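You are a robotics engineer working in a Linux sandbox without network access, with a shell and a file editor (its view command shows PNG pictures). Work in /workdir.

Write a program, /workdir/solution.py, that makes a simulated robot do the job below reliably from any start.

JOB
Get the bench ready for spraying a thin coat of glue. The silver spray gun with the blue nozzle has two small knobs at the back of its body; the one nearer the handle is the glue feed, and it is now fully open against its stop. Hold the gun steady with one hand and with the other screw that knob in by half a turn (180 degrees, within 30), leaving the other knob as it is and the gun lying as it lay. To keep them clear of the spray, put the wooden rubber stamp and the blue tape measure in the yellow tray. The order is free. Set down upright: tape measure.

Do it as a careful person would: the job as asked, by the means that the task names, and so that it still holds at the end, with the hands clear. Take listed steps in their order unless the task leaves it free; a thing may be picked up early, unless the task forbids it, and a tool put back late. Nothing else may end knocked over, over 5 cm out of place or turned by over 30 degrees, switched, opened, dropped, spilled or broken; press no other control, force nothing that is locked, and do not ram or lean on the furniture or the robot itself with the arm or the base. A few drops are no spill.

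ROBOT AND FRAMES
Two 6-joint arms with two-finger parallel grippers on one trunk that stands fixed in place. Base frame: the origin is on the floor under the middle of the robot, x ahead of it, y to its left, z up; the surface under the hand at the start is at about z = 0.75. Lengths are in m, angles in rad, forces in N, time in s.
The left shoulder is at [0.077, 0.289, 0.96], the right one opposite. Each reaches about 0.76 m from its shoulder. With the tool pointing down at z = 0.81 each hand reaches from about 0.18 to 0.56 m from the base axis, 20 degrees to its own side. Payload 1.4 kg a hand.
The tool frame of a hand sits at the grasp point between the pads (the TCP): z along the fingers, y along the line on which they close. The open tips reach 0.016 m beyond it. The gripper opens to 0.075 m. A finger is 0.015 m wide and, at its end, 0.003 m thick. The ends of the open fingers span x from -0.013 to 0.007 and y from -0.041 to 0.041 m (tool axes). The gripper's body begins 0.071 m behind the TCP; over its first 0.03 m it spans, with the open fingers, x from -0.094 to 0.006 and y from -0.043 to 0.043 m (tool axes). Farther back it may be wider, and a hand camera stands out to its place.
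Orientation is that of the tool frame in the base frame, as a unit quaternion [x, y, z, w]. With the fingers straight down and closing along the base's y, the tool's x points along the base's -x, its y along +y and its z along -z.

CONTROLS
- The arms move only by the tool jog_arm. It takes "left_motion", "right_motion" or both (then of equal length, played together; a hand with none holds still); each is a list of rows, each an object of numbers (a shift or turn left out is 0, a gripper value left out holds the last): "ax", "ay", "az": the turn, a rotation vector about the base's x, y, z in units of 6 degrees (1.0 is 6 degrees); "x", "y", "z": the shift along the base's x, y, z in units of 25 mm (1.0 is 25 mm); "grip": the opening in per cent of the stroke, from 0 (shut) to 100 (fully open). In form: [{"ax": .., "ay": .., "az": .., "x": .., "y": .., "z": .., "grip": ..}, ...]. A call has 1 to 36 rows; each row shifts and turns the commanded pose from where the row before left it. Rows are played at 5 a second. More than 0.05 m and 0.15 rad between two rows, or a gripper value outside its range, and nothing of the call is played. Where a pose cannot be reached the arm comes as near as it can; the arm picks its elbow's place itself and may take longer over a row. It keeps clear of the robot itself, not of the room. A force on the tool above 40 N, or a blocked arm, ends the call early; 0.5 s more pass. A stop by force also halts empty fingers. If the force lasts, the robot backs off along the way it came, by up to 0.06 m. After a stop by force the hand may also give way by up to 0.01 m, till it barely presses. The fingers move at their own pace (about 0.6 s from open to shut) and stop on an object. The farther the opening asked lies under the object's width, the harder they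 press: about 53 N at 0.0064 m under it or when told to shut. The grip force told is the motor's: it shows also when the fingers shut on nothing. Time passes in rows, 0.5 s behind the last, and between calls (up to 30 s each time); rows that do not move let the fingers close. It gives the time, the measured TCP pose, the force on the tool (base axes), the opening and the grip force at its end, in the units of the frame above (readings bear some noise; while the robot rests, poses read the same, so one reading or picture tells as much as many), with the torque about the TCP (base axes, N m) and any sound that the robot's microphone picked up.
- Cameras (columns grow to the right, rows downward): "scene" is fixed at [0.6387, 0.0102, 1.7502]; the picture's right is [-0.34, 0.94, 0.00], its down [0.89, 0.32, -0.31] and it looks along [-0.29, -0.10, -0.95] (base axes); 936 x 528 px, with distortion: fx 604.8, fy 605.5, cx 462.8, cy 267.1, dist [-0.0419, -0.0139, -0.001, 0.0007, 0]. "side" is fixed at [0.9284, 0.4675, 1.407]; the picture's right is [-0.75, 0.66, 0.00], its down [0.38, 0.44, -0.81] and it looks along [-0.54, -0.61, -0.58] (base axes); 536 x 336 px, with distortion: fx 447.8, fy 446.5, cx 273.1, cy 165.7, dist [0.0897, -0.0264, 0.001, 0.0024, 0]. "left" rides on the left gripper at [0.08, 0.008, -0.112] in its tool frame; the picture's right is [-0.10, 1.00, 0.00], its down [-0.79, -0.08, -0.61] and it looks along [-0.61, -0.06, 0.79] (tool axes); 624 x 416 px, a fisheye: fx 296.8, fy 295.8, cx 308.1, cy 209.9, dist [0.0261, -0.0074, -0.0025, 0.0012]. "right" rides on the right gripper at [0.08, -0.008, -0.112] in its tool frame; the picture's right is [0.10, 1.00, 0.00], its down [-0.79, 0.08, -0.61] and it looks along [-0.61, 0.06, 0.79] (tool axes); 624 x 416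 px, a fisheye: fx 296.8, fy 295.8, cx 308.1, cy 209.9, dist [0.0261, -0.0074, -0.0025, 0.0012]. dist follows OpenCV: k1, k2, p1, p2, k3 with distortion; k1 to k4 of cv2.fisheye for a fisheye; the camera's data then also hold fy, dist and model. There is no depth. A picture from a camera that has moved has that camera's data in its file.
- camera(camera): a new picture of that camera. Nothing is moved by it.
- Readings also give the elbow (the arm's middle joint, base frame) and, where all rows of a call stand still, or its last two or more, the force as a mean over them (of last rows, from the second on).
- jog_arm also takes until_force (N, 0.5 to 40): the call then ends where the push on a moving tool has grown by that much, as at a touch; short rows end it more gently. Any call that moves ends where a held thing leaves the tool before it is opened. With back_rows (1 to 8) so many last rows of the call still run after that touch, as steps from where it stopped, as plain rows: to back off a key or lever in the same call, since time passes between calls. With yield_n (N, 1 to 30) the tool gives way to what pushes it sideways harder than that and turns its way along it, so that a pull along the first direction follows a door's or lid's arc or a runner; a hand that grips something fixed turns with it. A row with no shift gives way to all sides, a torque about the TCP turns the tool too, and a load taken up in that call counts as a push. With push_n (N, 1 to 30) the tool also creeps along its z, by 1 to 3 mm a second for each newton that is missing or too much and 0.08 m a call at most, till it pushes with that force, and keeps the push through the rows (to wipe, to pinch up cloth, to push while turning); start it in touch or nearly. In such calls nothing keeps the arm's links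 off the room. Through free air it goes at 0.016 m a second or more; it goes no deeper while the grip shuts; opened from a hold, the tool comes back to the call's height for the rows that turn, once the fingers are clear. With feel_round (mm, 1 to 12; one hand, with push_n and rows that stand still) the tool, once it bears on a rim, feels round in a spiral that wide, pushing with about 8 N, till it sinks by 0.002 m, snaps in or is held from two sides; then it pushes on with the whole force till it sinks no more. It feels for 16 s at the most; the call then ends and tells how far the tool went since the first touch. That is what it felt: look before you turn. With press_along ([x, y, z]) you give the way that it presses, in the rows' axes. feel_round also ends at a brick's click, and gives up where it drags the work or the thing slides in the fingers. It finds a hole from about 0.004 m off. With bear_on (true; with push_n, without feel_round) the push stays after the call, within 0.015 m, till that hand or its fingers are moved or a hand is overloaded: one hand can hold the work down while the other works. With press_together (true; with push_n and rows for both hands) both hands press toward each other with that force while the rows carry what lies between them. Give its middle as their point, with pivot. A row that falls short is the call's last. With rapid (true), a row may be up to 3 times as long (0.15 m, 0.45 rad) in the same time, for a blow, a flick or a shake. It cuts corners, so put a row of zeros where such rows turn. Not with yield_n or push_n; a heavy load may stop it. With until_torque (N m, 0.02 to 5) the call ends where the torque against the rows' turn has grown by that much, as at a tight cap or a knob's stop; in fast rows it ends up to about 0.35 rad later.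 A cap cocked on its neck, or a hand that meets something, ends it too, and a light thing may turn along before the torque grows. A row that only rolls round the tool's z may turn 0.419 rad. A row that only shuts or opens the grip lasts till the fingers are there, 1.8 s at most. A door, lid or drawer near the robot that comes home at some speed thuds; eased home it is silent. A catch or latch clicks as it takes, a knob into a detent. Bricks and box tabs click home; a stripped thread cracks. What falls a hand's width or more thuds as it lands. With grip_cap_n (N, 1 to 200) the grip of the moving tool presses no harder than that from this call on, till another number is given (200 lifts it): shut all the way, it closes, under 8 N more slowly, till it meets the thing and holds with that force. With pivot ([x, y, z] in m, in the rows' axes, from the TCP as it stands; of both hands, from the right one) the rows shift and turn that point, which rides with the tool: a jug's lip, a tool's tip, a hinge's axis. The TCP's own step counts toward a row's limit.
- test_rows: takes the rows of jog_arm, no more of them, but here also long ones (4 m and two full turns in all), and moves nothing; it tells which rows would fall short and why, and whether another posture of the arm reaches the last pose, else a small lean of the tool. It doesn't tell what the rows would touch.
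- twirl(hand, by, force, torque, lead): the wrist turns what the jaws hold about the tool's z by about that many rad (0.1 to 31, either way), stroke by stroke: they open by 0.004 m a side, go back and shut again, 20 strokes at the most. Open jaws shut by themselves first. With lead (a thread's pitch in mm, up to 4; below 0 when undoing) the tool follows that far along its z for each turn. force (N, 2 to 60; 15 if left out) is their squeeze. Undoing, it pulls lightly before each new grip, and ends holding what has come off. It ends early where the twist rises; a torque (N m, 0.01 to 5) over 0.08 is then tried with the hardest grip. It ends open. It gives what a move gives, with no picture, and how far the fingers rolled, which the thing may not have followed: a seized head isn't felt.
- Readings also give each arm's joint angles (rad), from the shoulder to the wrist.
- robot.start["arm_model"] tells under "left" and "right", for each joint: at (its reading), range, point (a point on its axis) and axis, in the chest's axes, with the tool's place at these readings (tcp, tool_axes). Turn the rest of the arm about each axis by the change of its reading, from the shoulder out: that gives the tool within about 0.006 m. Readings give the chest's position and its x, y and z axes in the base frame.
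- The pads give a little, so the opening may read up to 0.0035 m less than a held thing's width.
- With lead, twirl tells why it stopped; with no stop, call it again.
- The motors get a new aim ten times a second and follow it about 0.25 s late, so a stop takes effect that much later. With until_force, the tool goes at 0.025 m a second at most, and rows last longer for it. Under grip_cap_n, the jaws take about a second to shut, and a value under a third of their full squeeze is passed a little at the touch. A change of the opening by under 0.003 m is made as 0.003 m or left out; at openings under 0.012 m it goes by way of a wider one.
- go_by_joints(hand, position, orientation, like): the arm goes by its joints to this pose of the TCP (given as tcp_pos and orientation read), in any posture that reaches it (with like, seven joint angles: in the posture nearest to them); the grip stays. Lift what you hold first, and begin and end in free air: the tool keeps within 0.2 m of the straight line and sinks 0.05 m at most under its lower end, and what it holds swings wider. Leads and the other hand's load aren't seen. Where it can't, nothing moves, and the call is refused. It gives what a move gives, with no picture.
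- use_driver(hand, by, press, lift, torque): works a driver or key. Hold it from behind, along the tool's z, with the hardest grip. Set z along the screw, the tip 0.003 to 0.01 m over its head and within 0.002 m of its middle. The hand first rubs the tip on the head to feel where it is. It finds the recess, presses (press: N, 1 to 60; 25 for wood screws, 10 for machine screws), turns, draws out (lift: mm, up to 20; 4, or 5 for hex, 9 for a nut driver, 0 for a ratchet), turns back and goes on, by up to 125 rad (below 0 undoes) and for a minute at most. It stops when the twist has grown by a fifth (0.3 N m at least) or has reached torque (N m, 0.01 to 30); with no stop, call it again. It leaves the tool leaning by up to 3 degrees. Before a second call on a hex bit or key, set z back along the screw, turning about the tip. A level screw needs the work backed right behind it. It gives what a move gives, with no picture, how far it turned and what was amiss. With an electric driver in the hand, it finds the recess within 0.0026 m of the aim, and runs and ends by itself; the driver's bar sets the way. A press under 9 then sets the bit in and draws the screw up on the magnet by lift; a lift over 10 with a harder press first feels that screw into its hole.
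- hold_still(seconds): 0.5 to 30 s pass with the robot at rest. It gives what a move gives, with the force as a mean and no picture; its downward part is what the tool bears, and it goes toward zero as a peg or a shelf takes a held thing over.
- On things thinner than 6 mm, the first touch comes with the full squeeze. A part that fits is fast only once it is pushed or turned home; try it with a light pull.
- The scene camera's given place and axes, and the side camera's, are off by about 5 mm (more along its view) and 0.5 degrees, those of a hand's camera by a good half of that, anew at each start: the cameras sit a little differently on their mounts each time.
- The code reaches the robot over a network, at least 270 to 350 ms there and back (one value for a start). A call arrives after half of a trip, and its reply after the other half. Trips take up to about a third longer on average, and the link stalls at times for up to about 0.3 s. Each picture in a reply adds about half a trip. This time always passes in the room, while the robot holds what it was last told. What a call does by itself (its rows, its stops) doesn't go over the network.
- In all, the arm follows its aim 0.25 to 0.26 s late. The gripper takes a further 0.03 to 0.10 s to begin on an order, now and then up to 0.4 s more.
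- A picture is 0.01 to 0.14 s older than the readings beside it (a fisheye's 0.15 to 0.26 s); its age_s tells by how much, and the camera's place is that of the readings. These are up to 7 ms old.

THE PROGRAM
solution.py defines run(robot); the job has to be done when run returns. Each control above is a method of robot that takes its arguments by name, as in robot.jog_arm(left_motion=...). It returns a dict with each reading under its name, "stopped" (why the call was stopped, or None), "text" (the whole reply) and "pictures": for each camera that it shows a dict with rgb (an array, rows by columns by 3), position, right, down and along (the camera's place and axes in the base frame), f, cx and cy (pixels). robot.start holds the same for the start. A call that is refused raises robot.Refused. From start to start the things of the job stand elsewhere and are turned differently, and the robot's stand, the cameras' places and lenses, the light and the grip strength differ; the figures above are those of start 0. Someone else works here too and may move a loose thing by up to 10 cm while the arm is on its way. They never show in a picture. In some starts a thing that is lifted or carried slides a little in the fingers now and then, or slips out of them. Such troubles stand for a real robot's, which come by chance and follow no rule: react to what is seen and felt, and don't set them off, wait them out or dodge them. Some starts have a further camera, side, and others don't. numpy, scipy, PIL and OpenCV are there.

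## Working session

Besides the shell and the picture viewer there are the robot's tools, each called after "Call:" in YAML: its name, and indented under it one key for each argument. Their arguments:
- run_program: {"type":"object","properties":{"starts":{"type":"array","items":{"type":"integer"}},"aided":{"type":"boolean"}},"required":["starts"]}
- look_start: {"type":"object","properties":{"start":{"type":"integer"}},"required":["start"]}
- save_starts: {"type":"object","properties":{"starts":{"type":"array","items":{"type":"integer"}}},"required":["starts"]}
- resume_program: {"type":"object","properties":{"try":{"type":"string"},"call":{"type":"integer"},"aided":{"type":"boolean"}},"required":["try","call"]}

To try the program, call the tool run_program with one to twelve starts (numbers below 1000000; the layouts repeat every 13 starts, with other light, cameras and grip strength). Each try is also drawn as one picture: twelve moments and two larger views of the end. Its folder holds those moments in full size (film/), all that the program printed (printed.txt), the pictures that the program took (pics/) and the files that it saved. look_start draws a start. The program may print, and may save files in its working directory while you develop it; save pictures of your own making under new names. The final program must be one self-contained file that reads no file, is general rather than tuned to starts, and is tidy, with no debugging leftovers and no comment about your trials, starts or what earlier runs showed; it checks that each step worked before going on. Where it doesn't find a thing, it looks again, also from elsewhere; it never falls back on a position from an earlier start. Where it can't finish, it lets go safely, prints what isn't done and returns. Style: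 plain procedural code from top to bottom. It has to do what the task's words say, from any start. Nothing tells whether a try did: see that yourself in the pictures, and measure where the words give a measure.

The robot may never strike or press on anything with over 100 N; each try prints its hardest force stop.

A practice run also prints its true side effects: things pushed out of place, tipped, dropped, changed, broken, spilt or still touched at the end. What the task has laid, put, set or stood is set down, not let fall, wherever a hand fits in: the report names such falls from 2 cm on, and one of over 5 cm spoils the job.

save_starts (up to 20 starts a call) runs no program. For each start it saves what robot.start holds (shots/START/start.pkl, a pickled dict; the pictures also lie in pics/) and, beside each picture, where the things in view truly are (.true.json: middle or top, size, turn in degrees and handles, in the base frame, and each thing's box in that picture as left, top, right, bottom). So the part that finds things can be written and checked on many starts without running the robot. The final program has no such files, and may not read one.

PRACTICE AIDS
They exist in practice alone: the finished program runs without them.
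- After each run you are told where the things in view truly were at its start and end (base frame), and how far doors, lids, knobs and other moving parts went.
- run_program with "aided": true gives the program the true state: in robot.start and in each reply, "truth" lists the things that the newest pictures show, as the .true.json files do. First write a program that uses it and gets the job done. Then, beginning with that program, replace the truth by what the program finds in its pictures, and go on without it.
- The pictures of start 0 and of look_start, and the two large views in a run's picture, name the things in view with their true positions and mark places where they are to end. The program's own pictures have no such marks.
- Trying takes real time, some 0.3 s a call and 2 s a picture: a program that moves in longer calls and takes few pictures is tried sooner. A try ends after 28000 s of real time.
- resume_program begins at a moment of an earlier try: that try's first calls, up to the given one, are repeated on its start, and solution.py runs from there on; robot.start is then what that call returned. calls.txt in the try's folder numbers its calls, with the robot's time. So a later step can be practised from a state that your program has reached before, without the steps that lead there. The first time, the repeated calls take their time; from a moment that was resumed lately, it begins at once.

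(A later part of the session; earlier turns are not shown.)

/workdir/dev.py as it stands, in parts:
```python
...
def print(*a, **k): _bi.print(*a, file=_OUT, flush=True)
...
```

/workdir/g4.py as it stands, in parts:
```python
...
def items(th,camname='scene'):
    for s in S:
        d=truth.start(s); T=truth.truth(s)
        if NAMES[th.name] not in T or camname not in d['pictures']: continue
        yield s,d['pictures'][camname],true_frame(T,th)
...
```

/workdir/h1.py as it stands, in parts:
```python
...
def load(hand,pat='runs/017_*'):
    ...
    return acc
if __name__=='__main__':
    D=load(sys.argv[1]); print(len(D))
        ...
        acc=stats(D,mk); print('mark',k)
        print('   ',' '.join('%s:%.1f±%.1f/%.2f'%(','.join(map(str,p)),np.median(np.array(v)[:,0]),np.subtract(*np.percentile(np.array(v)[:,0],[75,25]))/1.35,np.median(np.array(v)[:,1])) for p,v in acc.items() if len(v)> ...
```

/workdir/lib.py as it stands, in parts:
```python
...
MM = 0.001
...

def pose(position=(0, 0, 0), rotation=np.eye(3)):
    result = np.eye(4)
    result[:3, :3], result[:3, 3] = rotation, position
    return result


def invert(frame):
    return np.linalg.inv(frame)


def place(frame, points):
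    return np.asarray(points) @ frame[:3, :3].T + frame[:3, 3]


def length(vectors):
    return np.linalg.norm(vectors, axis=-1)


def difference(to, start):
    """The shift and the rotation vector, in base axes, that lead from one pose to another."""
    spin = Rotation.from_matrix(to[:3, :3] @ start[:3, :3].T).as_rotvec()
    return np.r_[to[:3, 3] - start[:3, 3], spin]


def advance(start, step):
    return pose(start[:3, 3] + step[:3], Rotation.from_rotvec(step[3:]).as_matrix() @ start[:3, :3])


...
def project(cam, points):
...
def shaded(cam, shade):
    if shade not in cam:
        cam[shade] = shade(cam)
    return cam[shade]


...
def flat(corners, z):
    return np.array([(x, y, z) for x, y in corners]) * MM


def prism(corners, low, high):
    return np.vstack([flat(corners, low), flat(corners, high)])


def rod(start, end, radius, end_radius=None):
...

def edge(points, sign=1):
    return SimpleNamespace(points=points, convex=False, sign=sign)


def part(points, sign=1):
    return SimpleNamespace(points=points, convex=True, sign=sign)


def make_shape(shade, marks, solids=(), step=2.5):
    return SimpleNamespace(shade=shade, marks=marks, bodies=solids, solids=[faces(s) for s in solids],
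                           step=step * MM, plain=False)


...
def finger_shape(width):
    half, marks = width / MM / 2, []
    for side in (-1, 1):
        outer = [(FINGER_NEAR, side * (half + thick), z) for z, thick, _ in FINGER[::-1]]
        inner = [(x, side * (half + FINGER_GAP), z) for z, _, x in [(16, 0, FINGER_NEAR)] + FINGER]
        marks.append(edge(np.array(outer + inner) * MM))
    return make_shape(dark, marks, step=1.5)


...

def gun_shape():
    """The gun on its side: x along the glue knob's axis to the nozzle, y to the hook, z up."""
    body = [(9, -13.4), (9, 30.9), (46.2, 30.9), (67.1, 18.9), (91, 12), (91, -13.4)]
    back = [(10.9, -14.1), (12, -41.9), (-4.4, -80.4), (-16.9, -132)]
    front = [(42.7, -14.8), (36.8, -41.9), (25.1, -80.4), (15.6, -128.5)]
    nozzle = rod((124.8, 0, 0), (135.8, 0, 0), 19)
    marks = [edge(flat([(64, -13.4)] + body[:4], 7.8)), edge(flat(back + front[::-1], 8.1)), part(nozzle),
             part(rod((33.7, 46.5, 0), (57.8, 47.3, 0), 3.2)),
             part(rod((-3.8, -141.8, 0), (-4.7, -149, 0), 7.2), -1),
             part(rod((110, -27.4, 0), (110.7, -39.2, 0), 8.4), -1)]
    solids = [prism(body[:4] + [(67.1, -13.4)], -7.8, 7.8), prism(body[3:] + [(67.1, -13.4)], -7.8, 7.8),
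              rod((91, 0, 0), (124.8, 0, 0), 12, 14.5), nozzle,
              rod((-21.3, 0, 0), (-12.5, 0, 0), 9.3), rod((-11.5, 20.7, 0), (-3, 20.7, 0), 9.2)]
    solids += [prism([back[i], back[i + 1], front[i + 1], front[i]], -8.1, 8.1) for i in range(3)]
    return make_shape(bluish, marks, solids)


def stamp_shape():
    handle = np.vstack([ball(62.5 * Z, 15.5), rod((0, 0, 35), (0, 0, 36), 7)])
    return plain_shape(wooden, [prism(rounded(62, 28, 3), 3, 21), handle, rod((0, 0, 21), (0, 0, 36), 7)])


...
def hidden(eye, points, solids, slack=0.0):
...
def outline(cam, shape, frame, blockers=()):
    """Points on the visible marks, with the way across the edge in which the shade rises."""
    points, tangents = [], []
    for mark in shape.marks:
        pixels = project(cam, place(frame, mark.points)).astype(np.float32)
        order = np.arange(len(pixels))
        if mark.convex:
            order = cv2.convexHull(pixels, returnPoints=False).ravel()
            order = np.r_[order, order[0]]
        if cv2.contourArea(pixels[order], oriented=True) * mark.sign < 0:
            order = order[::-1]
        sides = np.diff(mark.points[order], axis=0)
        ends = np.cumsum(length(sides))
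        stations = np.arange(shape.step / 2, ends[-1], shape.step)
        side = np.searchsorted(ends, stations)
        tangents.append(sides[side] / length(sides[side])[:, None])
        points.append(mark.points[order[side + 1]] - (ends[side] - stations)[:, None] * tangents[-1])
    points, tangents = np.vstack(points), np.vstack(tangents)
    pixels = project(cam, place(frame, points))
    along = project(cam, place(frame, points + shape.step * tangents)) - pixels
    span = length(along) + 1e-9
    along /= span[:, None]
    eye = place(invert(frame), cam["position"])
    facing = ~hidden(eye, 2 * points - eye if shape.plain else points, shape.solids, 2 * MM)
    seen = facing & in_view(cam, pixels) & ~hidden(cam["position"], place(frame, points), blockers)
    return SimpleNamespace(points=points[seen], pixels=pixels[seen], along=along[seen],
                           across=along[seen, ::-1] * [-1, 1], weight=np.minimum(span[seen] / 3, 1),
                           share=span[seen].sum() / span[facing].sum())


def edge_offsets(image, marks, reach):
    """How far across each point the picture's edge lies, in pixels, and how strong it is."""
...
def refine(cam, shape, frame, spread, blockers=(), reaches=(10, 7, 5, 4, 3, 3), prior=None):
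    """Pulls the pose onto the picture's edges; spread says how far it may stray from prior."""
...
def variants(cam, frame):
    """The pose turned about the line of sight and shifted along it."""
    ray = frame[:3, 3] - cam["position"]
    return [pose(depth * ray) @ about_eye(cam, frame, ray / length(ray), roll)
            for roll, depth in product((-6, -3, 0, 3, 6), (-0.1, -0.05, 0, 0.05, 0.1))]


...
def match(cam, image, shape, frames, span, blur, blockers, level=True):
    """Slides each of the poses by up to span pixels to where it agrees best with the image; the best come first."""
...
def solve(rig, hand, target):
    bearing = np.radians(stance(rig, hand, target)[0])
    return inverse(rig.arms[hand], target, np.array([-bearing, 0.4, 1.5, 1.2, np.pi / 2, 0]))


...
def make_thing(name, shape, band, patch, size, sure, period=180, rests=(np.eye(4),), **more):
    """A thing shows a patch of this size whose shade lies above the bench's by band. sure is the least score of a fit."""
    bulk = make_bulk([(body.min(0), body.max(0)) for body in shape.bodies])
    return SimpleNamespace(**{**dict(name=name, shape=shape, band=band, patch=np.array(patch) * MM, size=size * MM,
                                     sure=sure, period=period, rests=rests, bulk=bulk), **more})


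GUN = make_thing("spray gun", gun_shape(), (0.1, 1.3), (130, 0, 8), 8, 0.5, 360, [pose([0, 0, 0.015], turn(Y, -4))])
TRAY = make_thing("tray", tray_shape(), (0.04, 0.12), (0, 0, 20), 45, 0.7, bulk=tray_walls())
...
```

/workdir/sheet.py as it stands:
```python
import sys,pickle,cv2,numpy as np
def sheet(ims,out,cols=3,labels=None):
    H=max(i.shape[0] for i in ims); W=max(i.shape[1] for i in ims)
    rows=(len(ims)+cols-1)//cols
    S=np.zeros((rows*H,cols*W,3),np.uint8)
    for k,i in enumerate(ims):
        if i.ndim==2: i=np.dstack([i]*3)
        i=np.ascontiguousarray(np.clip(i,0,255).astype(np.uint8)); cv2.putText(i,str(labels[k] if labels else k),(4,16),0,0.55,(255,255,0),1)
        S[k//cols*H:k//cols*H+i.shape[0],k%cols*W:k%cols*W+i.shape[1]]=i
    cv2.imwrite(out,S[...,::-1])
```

```bash
cd /workdir && cat > h2.py <<'E'
from h1 import *
import copy
def build(P):
    marks=[]
    for kind,sign,v in P:
        if kind=='edge': marks.append(edge(np.array(v)*MM,sign))
        else: marks.append(part(rod(v[0],v[1],v[2][0]),sign))
    return marks
def bundle(D,P,solids,iters=8,sd=1.0):
    P=copy.deepcopy(P); P=[(k,s,np.array(v,float)) for k,s,v in P]; P0=copy.deepcopy(P)
    F=[d.frame.copy() for d in D]; offs=np.cumsum([0]+[v.size for _,_,v in P]); n=offs[-1]
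    for it in range(iters):
        reach=4 if it<3 else 3
        H=np.eye(n)/sd**2; g=-np.concatenate([(v-v0).ravel() for (_,_,v),(_,_,v0) in zip(P,P0)])/sd**2
        marks=build(P); shape=make_shape(bluish,marks,solids); sup=[]
        for i,d in enumerate(D):
            r=refine(d.cam,shape,F[i],[3*MM]*3+[0.015]*3,d.bl,(reach,3),prior=d.frame); F[i]=r.frame; sup.append(r.support)
            J=[];O=[];W=[]
            for k,mk in enumerate(marks):
                m=outline(d.cam,make_shape(bluish,[mk],[]),F[i],d.bl)
                if len(m.points)==0: continue
                ok=~hidden(place(invert(F[i]),d.cam['position']),m.points,shape.solids,2*MM)
                o,s=edge_offsets(shaded(d.cam,bluish),m,reach)
                # nearest two model vertices carry each point
                dist=length(m.points[:,None]-mk.points); idx=np.argsort(dist,1)[:,:2]
                if not mk.convex:
                    seg=np.argmin(dist[:,:-1]+dist[:,1:]-length(np.diff(mk.points,axis=0)),1); idx=np.c_[seg,seg+1]
                dd=np.take_along_axis(dist,idx,1)+1e-9; w=dd[:,::-1]/dd.sum(1,keepdims=True)
                j=np.zeros((len(o),n+6))
                for a in range(P[k][2].size):
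                    v=P[k][2].copy(); v.flat[a]+=0.01; dp=build([(P[k][0],P[k][1],v)])[0].points-mk.points
                    q=m.points+(dp[idx]*w[...,None]).sum(1)
                    j[:,offs[k]+a]=((project(d.cam,place(F[i],q))-m.pixels)*m.across).sum(1)/0.01
                for a in range(6): j[:,n+a]=((project(d.cam,place(advance(F[i],1e-5*np.eye(6)[a]),m.points))-m.pixels)*m.across).sum(1)/1e-5
                J.append(j);O.append(o);W.append(ok*np.clip(s/0.12,0,1)**2*m.weight/(1+(o/1.5)**2)**2/3)
            J=np.vstack(J);O=np.concatenate(O);W=np.concatenate(W)
            A=J.T@(J*W[:,None]); b=J.T@(W*O); S=np.diag(1/np.square([3*MM]*3+[0.015]*3)); A[n:,n:]+=S; b[n:]-=S@difference(F[i],d.frame)
            K=A[:n,n:]@np.linalg.inv(A[n:,n:]); H+=A[:n,:n]-K@A[n:,:n]; g+=b[:n]-K@b[n:]
        st=np.linalg.solve(H,g)
        P=[(k,s,v+st[a:b].reshape(v.shape)) for (k,s,v),a,b in zip(P,offs[:-1],offs[1:])]
        print(it,'support',np.percentile(sup,[0,25,50,100]).round(2).tolist(),'step %.2f'%abs(st).max(),flush=True)
    return P,F
if __name__=='__main__':
    D=load('l')
    P=[('edge',1,[(9,26,7.8),(9,30.9,7.8),(46.2,30.9,7.8)]),
       ('edge',1,[(10.9,-14.1,8.1),(12,-41.9,8.1),(-4.4,-80.4,8.1),(-15.5,-126,8.1)]),
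       ('edge',1,[(22.5,-92,8.1),(25.1,-80.4,8.1),(36.8,-41.9,8.1),(41.6,-20,8.1)]),
       ('rod',1,[(124.8,0,0),(135.8,0,0),(19,0,0)]),
       ('rod',1,[(33.7,46.5,0),(57.8,47.3,0),(3.2,0,0)]),
       ('rod',-1,[(-3.8,-141.8,0),(-4.7,-149,0),(7.2,0,0)]),
       ('rod',-1,[(110,-27.4,0),(110.7,-39.2,0),(8.4,0,0)]),
       ('rod',1,[(-21.3,0,0),(-12.5,0,0),(9.3,0,0)]),
       ('rod',1,[(-11.5,20.7,0),(-3,20.7,0),(9.2,0,0)])]
    Q,F=bundle(D,P,GUN.shape.bodies)
    for k,s,v in Q: print(k,s,v.round(1).tolist())
    pickle.dump((Q,F),open('v/left.pkl','wb'))
    print(np.array([place(invert(d.frame)@f,[0.045,0.047,0])-[0.045,0.047,0] for d,f in zip(D,F)]).T*1000)
E
python3 h2.py
```

```text
0 support [0.42, 0.46, 0.51, 0.62] step 1.35
1 support [0.45, 0.53, 0.56, 0.67] step 0.57
2 support [0.5, 0.54, 0.57, 0.67] step 0.33
3 support [0.51, 0.55, 0.57, 0.67] step 0.23
4 support [0.5, 0.55, 0.58, 0.68] step 0.26
5 support [0.51, 0.56, 0.58, 0.69] step 0.26
6 support [0.51, 0.56, 0.58, 0.7] step 0.18
7 support [0.51, 0.56, 0.58, 0.7] step 0.15
edge 1 [[9.0, 26.0, 7.5], [10.0, 30.9, 7.4], [46.2, 31.0, 7.8]]
edge 1 [[11.6, -14.0, 8.7], [13.3, -42.1, 9.9], [-3.3, -80.7, 9.9], [-14.1, -126.3, 10.5]]
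edge 1 [[22.5, -92.0, 7.8], [25.3, -80.4, 8.3], [35.8, -41.7, 8.6], [41.1, -19.9, 8.1]]
rod 1 [[124.6, 0.1, -0.5], [134.0, -2.4, -1.7], [19.6, 0.0, 0.0]]
rod 1 [[33.1, 47.0, 0.4], [57.6, 47.9, 0.2], [2.9, 0.0, 0.0]]
rod -1 [[-3.1, -141.9, 0.3], [-3.6, -148.4, -0.1], [7.2, 0.0, 0.0]]
rod -1 [[110.0, -27.1, -1.2], [110.3, -39.0, -0.8], [9.1, 0.0, 0.0]]
rod 1 [[-20.5, -0.4, -0.7], [-13.6, -0.2, -0.9], [9.6, 0.0, 0.0]]
rod 1 [[-11.4, 20.7, -0.1], [-4.4, 20.0, -0.4], [10.0, 0.0, 0.0]]
[[ 0.2  0.6 -0.3 -0.9 -0.1  0.3  0.9  1.4  1.   2.   0.4 -0.2  0.2  0.5 -0.  -0.  -0.3 -0.7  1.   0.3 -0.5  0.  -0.3  1.   0.1 -0.6  0.6  0.2]
 [-0.2 -0.5  0.2 -0.3 -0.4 -0.8 -0.4 -0.6 -0.7 -2.5 -0.9 -0.2 -0.3  0.2 -0.2  0.  -0.  -0.6 -0.6  0.   0.3  0.1 -0.3 -0.6 -0.   0.3 -0.7 -1.2]
 [ 0.2 -0.1  0.1 -0.1 -0.1 -0.3 -0.1 -0.3 -0.3 -1.4 -0.5 -0.2 -0.3  0.8  0.   0.   0.  -0.4 -0.2  0.2  0.2  0.1 -0.2 -0.3  0.1  0.3 -0.3 -0.8]]
```

```bash
cd /workdir && python3 - <<'E'
s=open('src/b_shapes.py').read()
a=s.index('def gun_shape'); b=s.index('def stamp_shape')
s=s[:a]+'''def gun_shapes():
    """The gun on its side (x along the glue knob's axis, y to the hook, z up), as seen from above and from the hook."""
    body = [(9, -13.4), (9, 30.9), (46.2, 30.9), (67.1, 18.9), (91, 12), (91, -13.4)]
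    back = [(10.9, -14.1), (12, -41.9), (-4.4, -80.4), (-16.9, -132)]
    front = [(42.7, -14.8), (36.8, -41.9), (25.1, -80.4), (15.6, -128.5)]
    nozzle, hook = rod((124.8, 0, 0), (135.8, 0, 0), 19), rod((33.7, 46.5, 0), (57.8, 47.3, 0), 3.2)
    knobs = [rod((-20.5, -0.3, -0.7), (-13.6, -0.3, -0.7), 9.6), rod((-11.4, 20.4, -0.2), (-4.4, 20.4, -0.2), 9.8)]
    fittings = [part(rod((-3.8, -141.8, 0), (-4.7, -149, 0), 7.2), -1),
                part(rod((110, -27.4, 0), (110.7, -39.2, 0), 8.4), -1)]
    solids = [prism(body[:4] + [(67.1, -13.4)], -7.8, 7.8), prism(body[3:] + [(67.1, -13.4)], -7.8, 7.8),
              rod((91, 0, 0), (124.8, 0, 0), 12, 14.5), nozzle, *knobs]
    solids += [prism([back[i], back[i + 1], front[i + 1], front[i]], -8.1, 8.1) for i in range(3)]
    above = [edge(flat([(64, -13.4)] + body[:4], 7.8)), edge(flat(back + front[::-1], 8.1)), part(nozzle)]
    aslant = [edge(flat([(9, 26), (10, 30.9), (46.2, 31)], 7.5)),
              edge(flat([(11.2, -13.4), (13.3, -42.1), (-3.3, -80.7), (-13.9, -126.6)], 9.9)),
              edge(flat([(22.5, -92), (25.3, -80.4), (35.8, -41.7), (41.1, -19.9)], 8.3)),
              part(rod((124.6, 0, -0.5), (134, -2.4, -1.7), 19.6)), *map(part, knobs)]
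    return [make_shape(bluish, marks + fittings + [part(hook)], solids) for marks in (above, aslant)]


'''+s[b:]
open('src/b_shapes.py','w').write(s)
s=open('src/e_find.py').read()
s=s.replace('GUN = make_thing("spray gun", gun_shape(),','GUN_FROM_ABOVE, GUN_FROM_HOOK = gun_shapes()\nGUN = make_thing("spray gun", GUN_FROM_ABOVE,')
open('src/e_find.py','w').write(s)
E
cat src/[a-z]_*.py > lib.py; cat > h3.py <<'E'
from h1 import *
import time
rng=np.random.default_rng(0)
hand=sys.argv[1]; D=load(hand); shape=GUN_FROM_HOOK if hand=='l' else GUN_FROM_ABOVE
if hand=='r': D=D[::4]
key=np.array([0.045,0.047,0]) if hand=='l' else np.array([-0.017,0,0])
def near(cam,g,bl):
    im=shaded(cam,bluish)
    return [refine(cam,shape,s,[5*MM]*3+[0.015]*3,bl,prior=g) for s in [g]+match(cam,im,shape,[g],24,2,bl,False)]
def wide(cam,g,bl):
    im=shaded(cam,bluish)
    return [refine(cam,shape,s,[12*MM]*3+[0.06]*3,bl) for s in match(cam,im,shape,variants(cam,g),60,2,bl,False)[:6]]
R=[]
t0=time.time()
for d in D:
    ref=refine(d.cam,shape,d.frame,[3*MM]*3+[0.015]*3,d.bl)
    for nm,fn,sd,sr in (('near',near,3*MM,0.012),('nearfar',near,14*MM,0.05),('wide',wide,12*MM,0.045)):
      for k in range(2):
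        g=advance(ref.frame,np.r_[rng.normal(0,sd,3),rng.normal(0,sr,3)])
        f=max(fn(d.cam,g,d.bl),key=lambda f:f.support)
        R.append((nm,ref.support,f.support,length(place(f.frame,key)-place(ref.frame,key))*1000))
print('ref',np.percentile([r[1] for r in R],[0,25,50,100]).round(2).tolist(),time.time()-t0)
for nm in ('near','nearfar','wide'):
    A=np.array([r[1:] for r in R if r[0]==nm]); ok=A[:,2]<5
    print(nm,'err pct',np.percentile(A[:,2],[50,75,90,100]),'ok support',np.percentile(A[ok,1],[0,10,50]).round(2).tolist(),'wrong:',' '.join('%.2f/%.0f'%(a[1],a[2]) for a in A[~ok][np.argsort(-A[~ok,1])][:10]))
E
export OMP_NUM_THREADS=1 OPENBLAS_NUM_THREADS=1; python3 h3.py l > v/1.txt & python3 h3.py r > v/2.txt; wait; cat v/1.txt v/2.txt
```

```text
ref [0.43, 0.47, 0.53, 0.64] 57.677425146102905
near err pct [0.5 0.8 1.8 2.7] ok support [0.41, 0.46, 0.54] wrong: 
nearfar err pct [14.9 23.7 28.9 40.1] ok support [0.24, 0.27, 0.46] wrong: 0.43/11 0.41/6 0.37/12 0.34/8 0.32/13 0.32/17 0.28/17 0.27/24 0.25/8 0.25/14
wide err pct [ 1.6  7.5 30.3 63.3] ok support [0.26, 0.39, 0.5] wrong: 0.45/10 0.43/6 0.41/7 0.38/8 0.37/11 0.35/11 0.35/21 0.34/49 0.30/46 0.30/36
ref [0.49, 0.52, 0.56, 0.67] 49.01930832862854
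near err pct [0.7 1.3 2.  2.6] ok support [0.48, 0.51, 0.55] wrong: 
nearfar err pct [12.5 19.5 33.2 36.2] ok support [0.3, 0.47, 0.56] wrong: 0.61/5 0.53/9 0.52/11 0.52/8 0.50/8 0.49/12 0.49/15 0.48/14 0.44/15 0.44/10
wide err pct [ 2.1  6.4  8.5 19.8] ok support [0.37, 0.51, 0.58] wrong: 0.60/8 0.59/8 0.58/10 0.57/6 0.57/8 0.56/6 0.56/7 0.55/5 0.55/6 0.54/9
```

```bash
cd /workdir && python3 - <<'E'
s=open('src/b_shapes.py').read()
s=s.replace('''    nozzle, hook = rod((124.8, 0, 0), (135.8, 0, 0), 19), rod((33.7, 46.5, 0), (57.8, 47.3, 0), 3.2)
''','''    nozzle = rod((124.8, 0, 0), (135.8, 0, 0), 19)
''')
s=s.replace('''    fittings = [part(rod((-3.8, -141.8, 0), (-4.7, -149, 0), 7.2), -1),
                part(rod((110, -27.4, 0), (110.7, -39.2, 0), 8.4), -1)]
''','''    fittings = [part(rod((33.3, 46.9, 0.3), (57.7, 47.7, 0.2), 3)), part(rod((-3.4, -141.9, 0), (-4, -148.6, 0), 7.2), -1),
                part(rod((110, -27.2, -0.8), (110.4, -39, -0.6), 8.9), -1)]
''')
s=s.replace('marks + fittings + [part(hook)]','marks + fittings')
s=s.replace('edge(flat([(11.2, -13.4), (13.3, -42.1), (-3.3, -80.7), (-13.9, -126.6)], 9.9))','edge(np.array([(11.6, -14, 8.7), (13.3, -42.1, 9.9), (-3.3, -80.7, 9.9), (-14.1, -126.3, 10.5)]) * MM)')
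open('src/b_shapes.py','w').write(s)
E
cat src/[a-z]_*.py > lib.py; cat > h4.py <<'E'
from h1 import *
for hand,shape,key in (('l',GUN_FROM_HOOK,[0.045,0.047,0]),('r',GUN_FROM_ABOVE,[-0.017,0,0])):
    D=load(hand); R=[]
    for d in D:
        r=refine(d.cam,shape,d.frame,[5*MM]*3+[0.015]*3,d.bl); R.append([d.support,r.support,*(place(invert(d.frame)@r.frame,key)-key)*1000])
    R=np.array(R); print(hand,np.percentile(R[:,:2],[0,10,50],axis=0).T.round(2).tolist(),R[:,2:].mean(0),R[:,2:].std(0))
E
python3 h4.py
```

```text
l [[0.42, 0.44, 0.52], [0.42, 0.45, 0.54]] [ 0.7 -0.5 -0.4] [1.  0.8 0.5]
r [[0.46, 0.49, 0.56], [0.45, 0.48, 0.56]] [-0.6 -0.   0.2] [0.3 0.3 0.2]
```

```bash
cd /workdir && cat > h4.py <<'E'
from h1 import *
from h2 import build
Q,F=pickle.load(open('v/left.pkl','rb'))
old=[prism([(9, -13.4), (9, 30.9), (46.2, 30.9), (67.1, 18.9),(67.1,-13.4)], -7.8, 7.8)]
D=load('l'); key=np.array([0.045,0.047,0])
for nm,shape in (('src',GUN_FROM_HOOK),('bundle',make_shape(bluish,build(Q),GUN.shape.bodies)),('noknob',make_shape(bluish,build(Q[:7]),GUN.shape.bodies))):
  for reaches in ((10,7,5,4,3,3),(5,4,3,3),(3,3)):
    R=[]
    for d,f in zip(D,F):
        r=refine(d.cam,shape,f,[5*MM]*3+[0.015]*3,d.bl,reaches); R.append([r.support,*(place(invert(f)@r.frame,key)-key)*1000])
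    R=np.array(R); print(nm,reaches,np.percentile(R[:,0],[0,10,50]).round(2).tolist(),R[:,1:].mean(0),R[:,1:].std(0))
E
python3 h4.py
```

```text
src (10, 7, 5, 4, 3, 3) [0.42, 0.46, 0.54] [ 0.5 -0.2 -0.3] [0.5 0.5 0.4]
src (5, 4, 3, 3) [0.42, 0.46, 0.54] [ 0.5 -0.2 -0.3] [0.5 0.5 0.3]
src (3, 3) [0.42, 0.46, 0.54] [ 0.4 -0.2 -0.2] [0.4 0.4 0.3]
bundle (10, 7, 5, 4, 3, 3) [0.49, 0.52, 0.58] [ 0.1 -0.1 -0.1] [0.2 0.3 0.2]
bundle (5, 4, 3, 3) [0.49, 0.52, 0.58] [ 0.1 -0.1 -0.1] [0.2 0.3 0.2]
bundle (3, 3) [0.49, 0.52, 0.58] [ 0.1 -0.1 -0.1] [0.2 0.3 0.2]
noknob (10, 7, 5, 4, 3, 3) [0.51, 0.56, 0.62] [ 0.1 -0.2 -0.1] [0.5 0.4 0.4]
noknob (5, 4, 3, 3) [0.51, 0.56, 0.62] [ 0.1 -0.2 -0.1] [0.5 0.4 0.4]
noknob (3, 3) [0.51, 0.56, 0.62] [ 0.1 -0.2 -0.1] [0.5 0.4 0.3]
```

```bash
cd /workdir && cat > h5.py <<'E'
from h1 import *
for hand,shape in (('l',GUN_FROM_HOOK),('r',GUN_FROM_ABOVE)):
    D=load(hand)
    for k,m in enumerate(shape.marks):
        if not m.convex: print(hand,k,np.percentile([cv2.contourArea(project(d.cam,place(d.frame,m.points)).astype(np.float32),oriented=True) for d in D],[0,20,50,80,100]))
L=pickle.load(open('runs/017_start46/log.pkl','rb'))
for i in (0,1):
    print([cv2.contourArea(project(L[i]['cam'],place(L[i]['fits'][0]['frame'],m.points)).astype(np.float32),oriented=True) for m in finger_shape(0.075).marks])
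h=cv2.convexHull(np.float32([[0,0],[5,1],[3,7],[2,2]])); print(cv2.contourArea(h,oriented=True))
E
python3 h5.py
```

```text
l 0 [ 89.3 101.8 115.8 142.9 168.5]
l 1 [156.3 170.6 188.1 218.  241.7]
l 2 [-4.8 -3.6 -1.2  7.7 11.8]
r 0 [1286.8 1553.7 1707.4 1782.2 2109.6]
r 1 [-3390.7 -2715.5 -2621.  -2409.3 -2203.5]
[6679.855908402125, -6391.728718671482]
[6806.387151737581, -7281.3272450177465]
16.0
```

```bash
cd /workdir && python3 - <<'E'
s=open('src/c_fit.py').read()
old=s[s.index('        pixels = project(cam, place(frame, mark.points)).astype'):s.index('        sides = np.diff')]
s=s.replace(old,'''        order = np.arange(len(mark.points))
        if mark.convex:
            pixels = project(cam, place(frame, mark.points)).astype(np.float32)
            order = cv2.convexHull(pixels, returnPoints=False).ravel()
            order = np.r_[order, order[0]][::mark.sign]
''')
open('src/c_fit.py','w').write(s)
s=open('src/b_shapes.py').read()
s=s.replace('''def edge(points, sign=1):
    return SimpleNamespace(points=points, convex=False, sign=sign)


def part(points, sign=1):
''','''def edge(points):
    """A line that runs clockwise round what stands out."""
    return SimpleNamespace(points=points, convex=False)


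def part(points, sign=1):
    """A convex part that lies above (1) or below (-1) its surroundings in shade."""
''')
s=s.replace('marks.append(edge(np.array(outer + inner) * MM))','marks.append(edge(np.array(outer + inner)[::-side] * MM))')
s=s.replace('edge(flat(back + front[::-1], 8.1))','edge(flat(front + back[::-1], 8.1))')
open('src/b_shapes.py','w').write(s)
s=open('h2.py').read()
s=s.replace('edge(np.array(v)*MM,sign)','edge(np.array(v)*MM)')
s=s.replace('[(10.9,-14.1,8.1),(12,-41.9,8.1),(-4.4,-80.4,8.1),(-15.5,-126,8.1)]','[(10.9,-14.1,8.1),(12,-41.9,8.1),(-4.4,-80.4,8.1),(-15.5,-126,8.1)][::-1]')
s=s.replace('[(22.5,-92,8.1),(25.1,-80.4,8.1),(36.8,-41.9,8.1),(41.6,-20,8.1)]','[(22.5,-92,8.1),(25.1,-80.4,8.1),(36.8,-41.9,8.1),(41.6,-20,8.1)][::-1]')
open('h2.py','w').write(s)
E
cat src/[a-z]_*.py > lib.py; python3 h2.py
```

```text
0 support [0.48, 0.57, 0.64, 0.77] step 1.33
1 support [0.62, 0.67, 0.7, 0.8] step 0.49
2 support [0.63, 0.68, 0.7, 0.81] step 0.28
3 support [0.64, 0.7, 0.72, 0.81] step 0.14
4 support [0.64, 0.69, 0.72, 0.81] step 0.11
5 support [0.64, 0.69, 0.72, 0.83] step 0.16
6 support [0.63, 0.69, 0.72, 0.83] step 0.15
7 support [0.63, 0.69, 0.72, 0.83] step 0.15
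edge 1 [[9.2, 26.0, 7.9], [10.2, 30.9, 7.7], [46.2, 31.0, 8.0]]
edge 1 [[-15.5, -126.0, 7.4], [-3.4, -80.7, 7.2], [12.2, -42.3, 7.6], [10.8, -14.1, 7.3]]
edge 1 [[41.2, -19.9, 8.6], [35.6, -41.6, 9.5], [25.0, -80.3, 9.4], [22.6, -92.0, 8.5]]
rod 1 [[124.8, 0.2, -0.3], [134.2, -2.4, -1.5], [19.6, 0.0, 0.0]]
rod 1 [[33.3, 47.1, 0.6], [57.7, 47.9, 0.3], [2.9, 0.0, 0.0]]
rod -1 [[-2.9, -142.0, -0.2], [-3.6, -148.2, 1.2], [7.6, 0.0, 0.0]]
rod -1 [[110.2, -27.0, -1.0], [110.5, -38.8, -0.5], [9.2, 0.0, 0.0]]
rod 1 [[-20.2, -0.4, -0.0], [-13.3, -0.1, -0.1], [9.6, 0.0, 0.0]]
rod 1 [[-11.2, 20.6, 0.3], [-4.0, 20.0, -0.0], [9.9, 0.0, 0.0]]
[[ 0.6  0.5 -0.4 -1.1 -0.5  0.   0.8  1.4  1.2  1.6  0.  -0.8 -0.2  0.9 -0.2 -0.3 -0.6 -1.1  0.8  0.  -0.8 -0.3 -0.6  1.  -0.2 -0.9  0.2 -0.2]
 [-0.5 -0.5  0.2 -0.3 -0.2 -0.6 -0.4 -0.7 -0.9 -2.3 -0.6  0.3  0.1 -0.4 -0.1  0.1  0.2 -0.3 -0.7  0.   0.5  0.3 -0.  -0.8  0.2  0.5 -0.2 -0.8]
 [-0.5 -0.3 -0.1 -0.2 -0.2 -0.3 -0.4 -0.7 -0.8 -1.5 -0.4  0.1 -0.1 -0.4 -0.1 -0.1 -0.  -0.3 -0.8  0.   0.2  0.1 -0.1 -0.9  0.1  0.2 -0.1 -0.6]]
```

```bash
cd /workdir && python3 - <<'E'
s=open('src/b_shapes.py').read()
a=s.index('    aslant = ['); b=s.index('    return [make_shape(bluish')
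s=s[:a]+'''    aslant = [edge(flat([(9.2, 26), (10.2, 30.9), (46.2, 31)], 7.8)),
              edge(flat([(-15.5, -126), (-3.4, -80.7), (12.2, -42.3), (10.8, -14.1)], 7.4)),
              edge(flat([(41.2, -19.5), (35.6, -41.6), (25, -80.3), (22.6, -91.4)], 9.3)),
              part(rod((124.8, 0.2, -0.3), (134.2, -2.4, -1.5), 19.6)), *map(part, knobs)]
'''+s[b:]
s=s.replace('rod((-20.5, -0.3, -0.7), (-13.6, -0.3, -0.7), 9.6), rod((-11.4, 20.4, -0.2), (-4.4, 20.4, -0.2), 9.8)','rod((-20.2, -0.3, 0), (-13.3, -0.2, 0), 9.6), rod((-11.2, 20.5, 0), (-4, 20.1, 0), 9.8)')
open('src/b_shapes.py','w').write(s)
s=open('h1.py').read()
s=s.replace("print('   ',' '.join('%s:%.1f±%.1f/%.2f'%(','.join(map(str,p)),np.median(np.array(v)[:,0]),np.subtract(*np.percentile(np.array(v)[:,0],[75,25]))/1.35,np.median(np.array(v)[:,1])) for p,v in acc.items() if len(v)>len(D)*0.7))",
"print('   ',' '.join('%s:%.0f±%.1f/%.0f'%(','.join(map(str,p)),np.median(np.array(v)[:,0]),np.subtract(*np.percentile(np.array(v)[:,0],[75,25]))/1.35,100*np.median(np.array(v)[:,1])) for p,v in acc.items() if len(v)>len(D)*0.9))")
open('h1.py','w').write(s)
E
cat src/[a-z]_*.py > lib.py; python3 h1.py r; python3 g2.py "[('017_start46',(36,))]"
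```

```text
90
mark 0
    64,-16,8:-1±1.5/6 56,-16,8:-1±1.6/6 48,-16,8:-1±1.6/5 40,-16,8:0±2.0/2 32,-16,8:1±2.9/1 24,-16,8:0±3.3/1 16,-16,8:-2±3.0/2 8,-16,8:1±0.9/10 8,-8,8:0±0.5/12 8,0,8:0±0.6/7 8,8,8:0±0.4/12 8,16,8:0±0.6/5 8,24,8:0±0.4/12 8,32,8:0±1.1/3 16,32,8:1±1.8/6 24,32,8:1±2.7/4 32,32,8:2±1.9/3 40,32,8:1±3.1/3 48,32,8:-2±1.1/5 56,24,8:-1±0.8/10 64,24,8:-0±0.2/12 64,16,8:0±0.4/12
mark 1
    40,-16,8:-2±1.0/6 40,-24,8:-3±0.9/4 40,-32,8:-3±0.8/5 40,-40,8:-2±0.9/4 24,-88,8:-1±1.1/15 24,-96,8:-1±0.6/16 24,-104,8:-1±0.5/15 16,-112,8:-1±0.4/15 16,-120,8:-2±0.6/17 16,-128,8:-2±1.0/21 8,-128,8:-1±1.0/19 0,-128,8:-1±0.6/12 -8,-128,8:0±0.7/20 -16,-128,8:-0±3.4/10 -16,-120,8:-0±0.4/13 -16,-112,8:-0±0.2/16 -8,-112,8:-0±0.1/16 -8,-104,8:-0±0.1/16 -8,-96,8:-0±0.1/17 -8,-88,8:-0±0.1/18 -8,-80,8:-0±0.1/19 0,-72,8:-0±0.3/17 8,-40,8:-1±0.5/21 8,-32,8:-1±0.3/21 8,-24,8:-0±0.3/19 8,-16,8:-0±0.6/16
mark 2
    128,16,0:-0±0.3/25 128,16,8:-0±0.5/34 136,16,8:0±0.5/39 136,8,16:0±0.2/54 136,0,16:0±0.2/63 136,-8,16:0±0.3/58 136,-16,8:-0±0.4/29 128,-16,0:-1±1.0/3 128,-16,-8:-2±2.3/4 128,16,-8:-0±0.4/15 128,-16,8:-0±0.3/18
mark 3
    32,48,0:3±2.8/5 40,48,0:2±3.7/6
mark 4
    -8,-144,-8:0±0.6/41 -8,-152,0:1±0.6/68 -8,-144,0:1±0.6/62 -8,-152,8:-0±0.4/59 0,-152,8:-1±0.3/50 0,-144,8:-0±0.7/41 0,-144,0:-1±0.9/44 -8,-152,-8:0±0.7/42
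mark 5
    104,-32,-8:1±1.8/5 104,-40,-8:1±2.6/3 104,-40,0:1±0.5/22 104,-40,8:0±0.4/63 112,-40,8:-0±0.5/60 112,-32,8:0±0.5/75 112,-24,8:0±0.4/52 120,-24,8:0±0.5/45 120,-24,0:-2±1.5/48 120,-24,-8:-1±2.4/7 112,-24,-8:1±2.2/3
mark 6
    -24,8,0:-1±2.2/3 -16,8,0:0±2.5/8 -16,8,8:2±2.0/14 -16,0,8:1±2.3/4 -16,-8,8:-1±1.3/12 -16,-8,0:-2±2.0/5 -24,-8,0:-1±2.0/2 -24,-8,-8:-1±1.9/1 -24,0,-8:-0±3.3/1 -24,8,-8:-2±2.5/2
mark 7
    -8,32,0:-1±3.0/1 0,24,8:0±2.1/10 0,16,8:-1±2.5/4 -8,8,0:0±1.9/0 -8,16,-8:0±2.0/0 -8,24,-8:-2±2.7/1 -8,32,-8:-2±2.2/1
```

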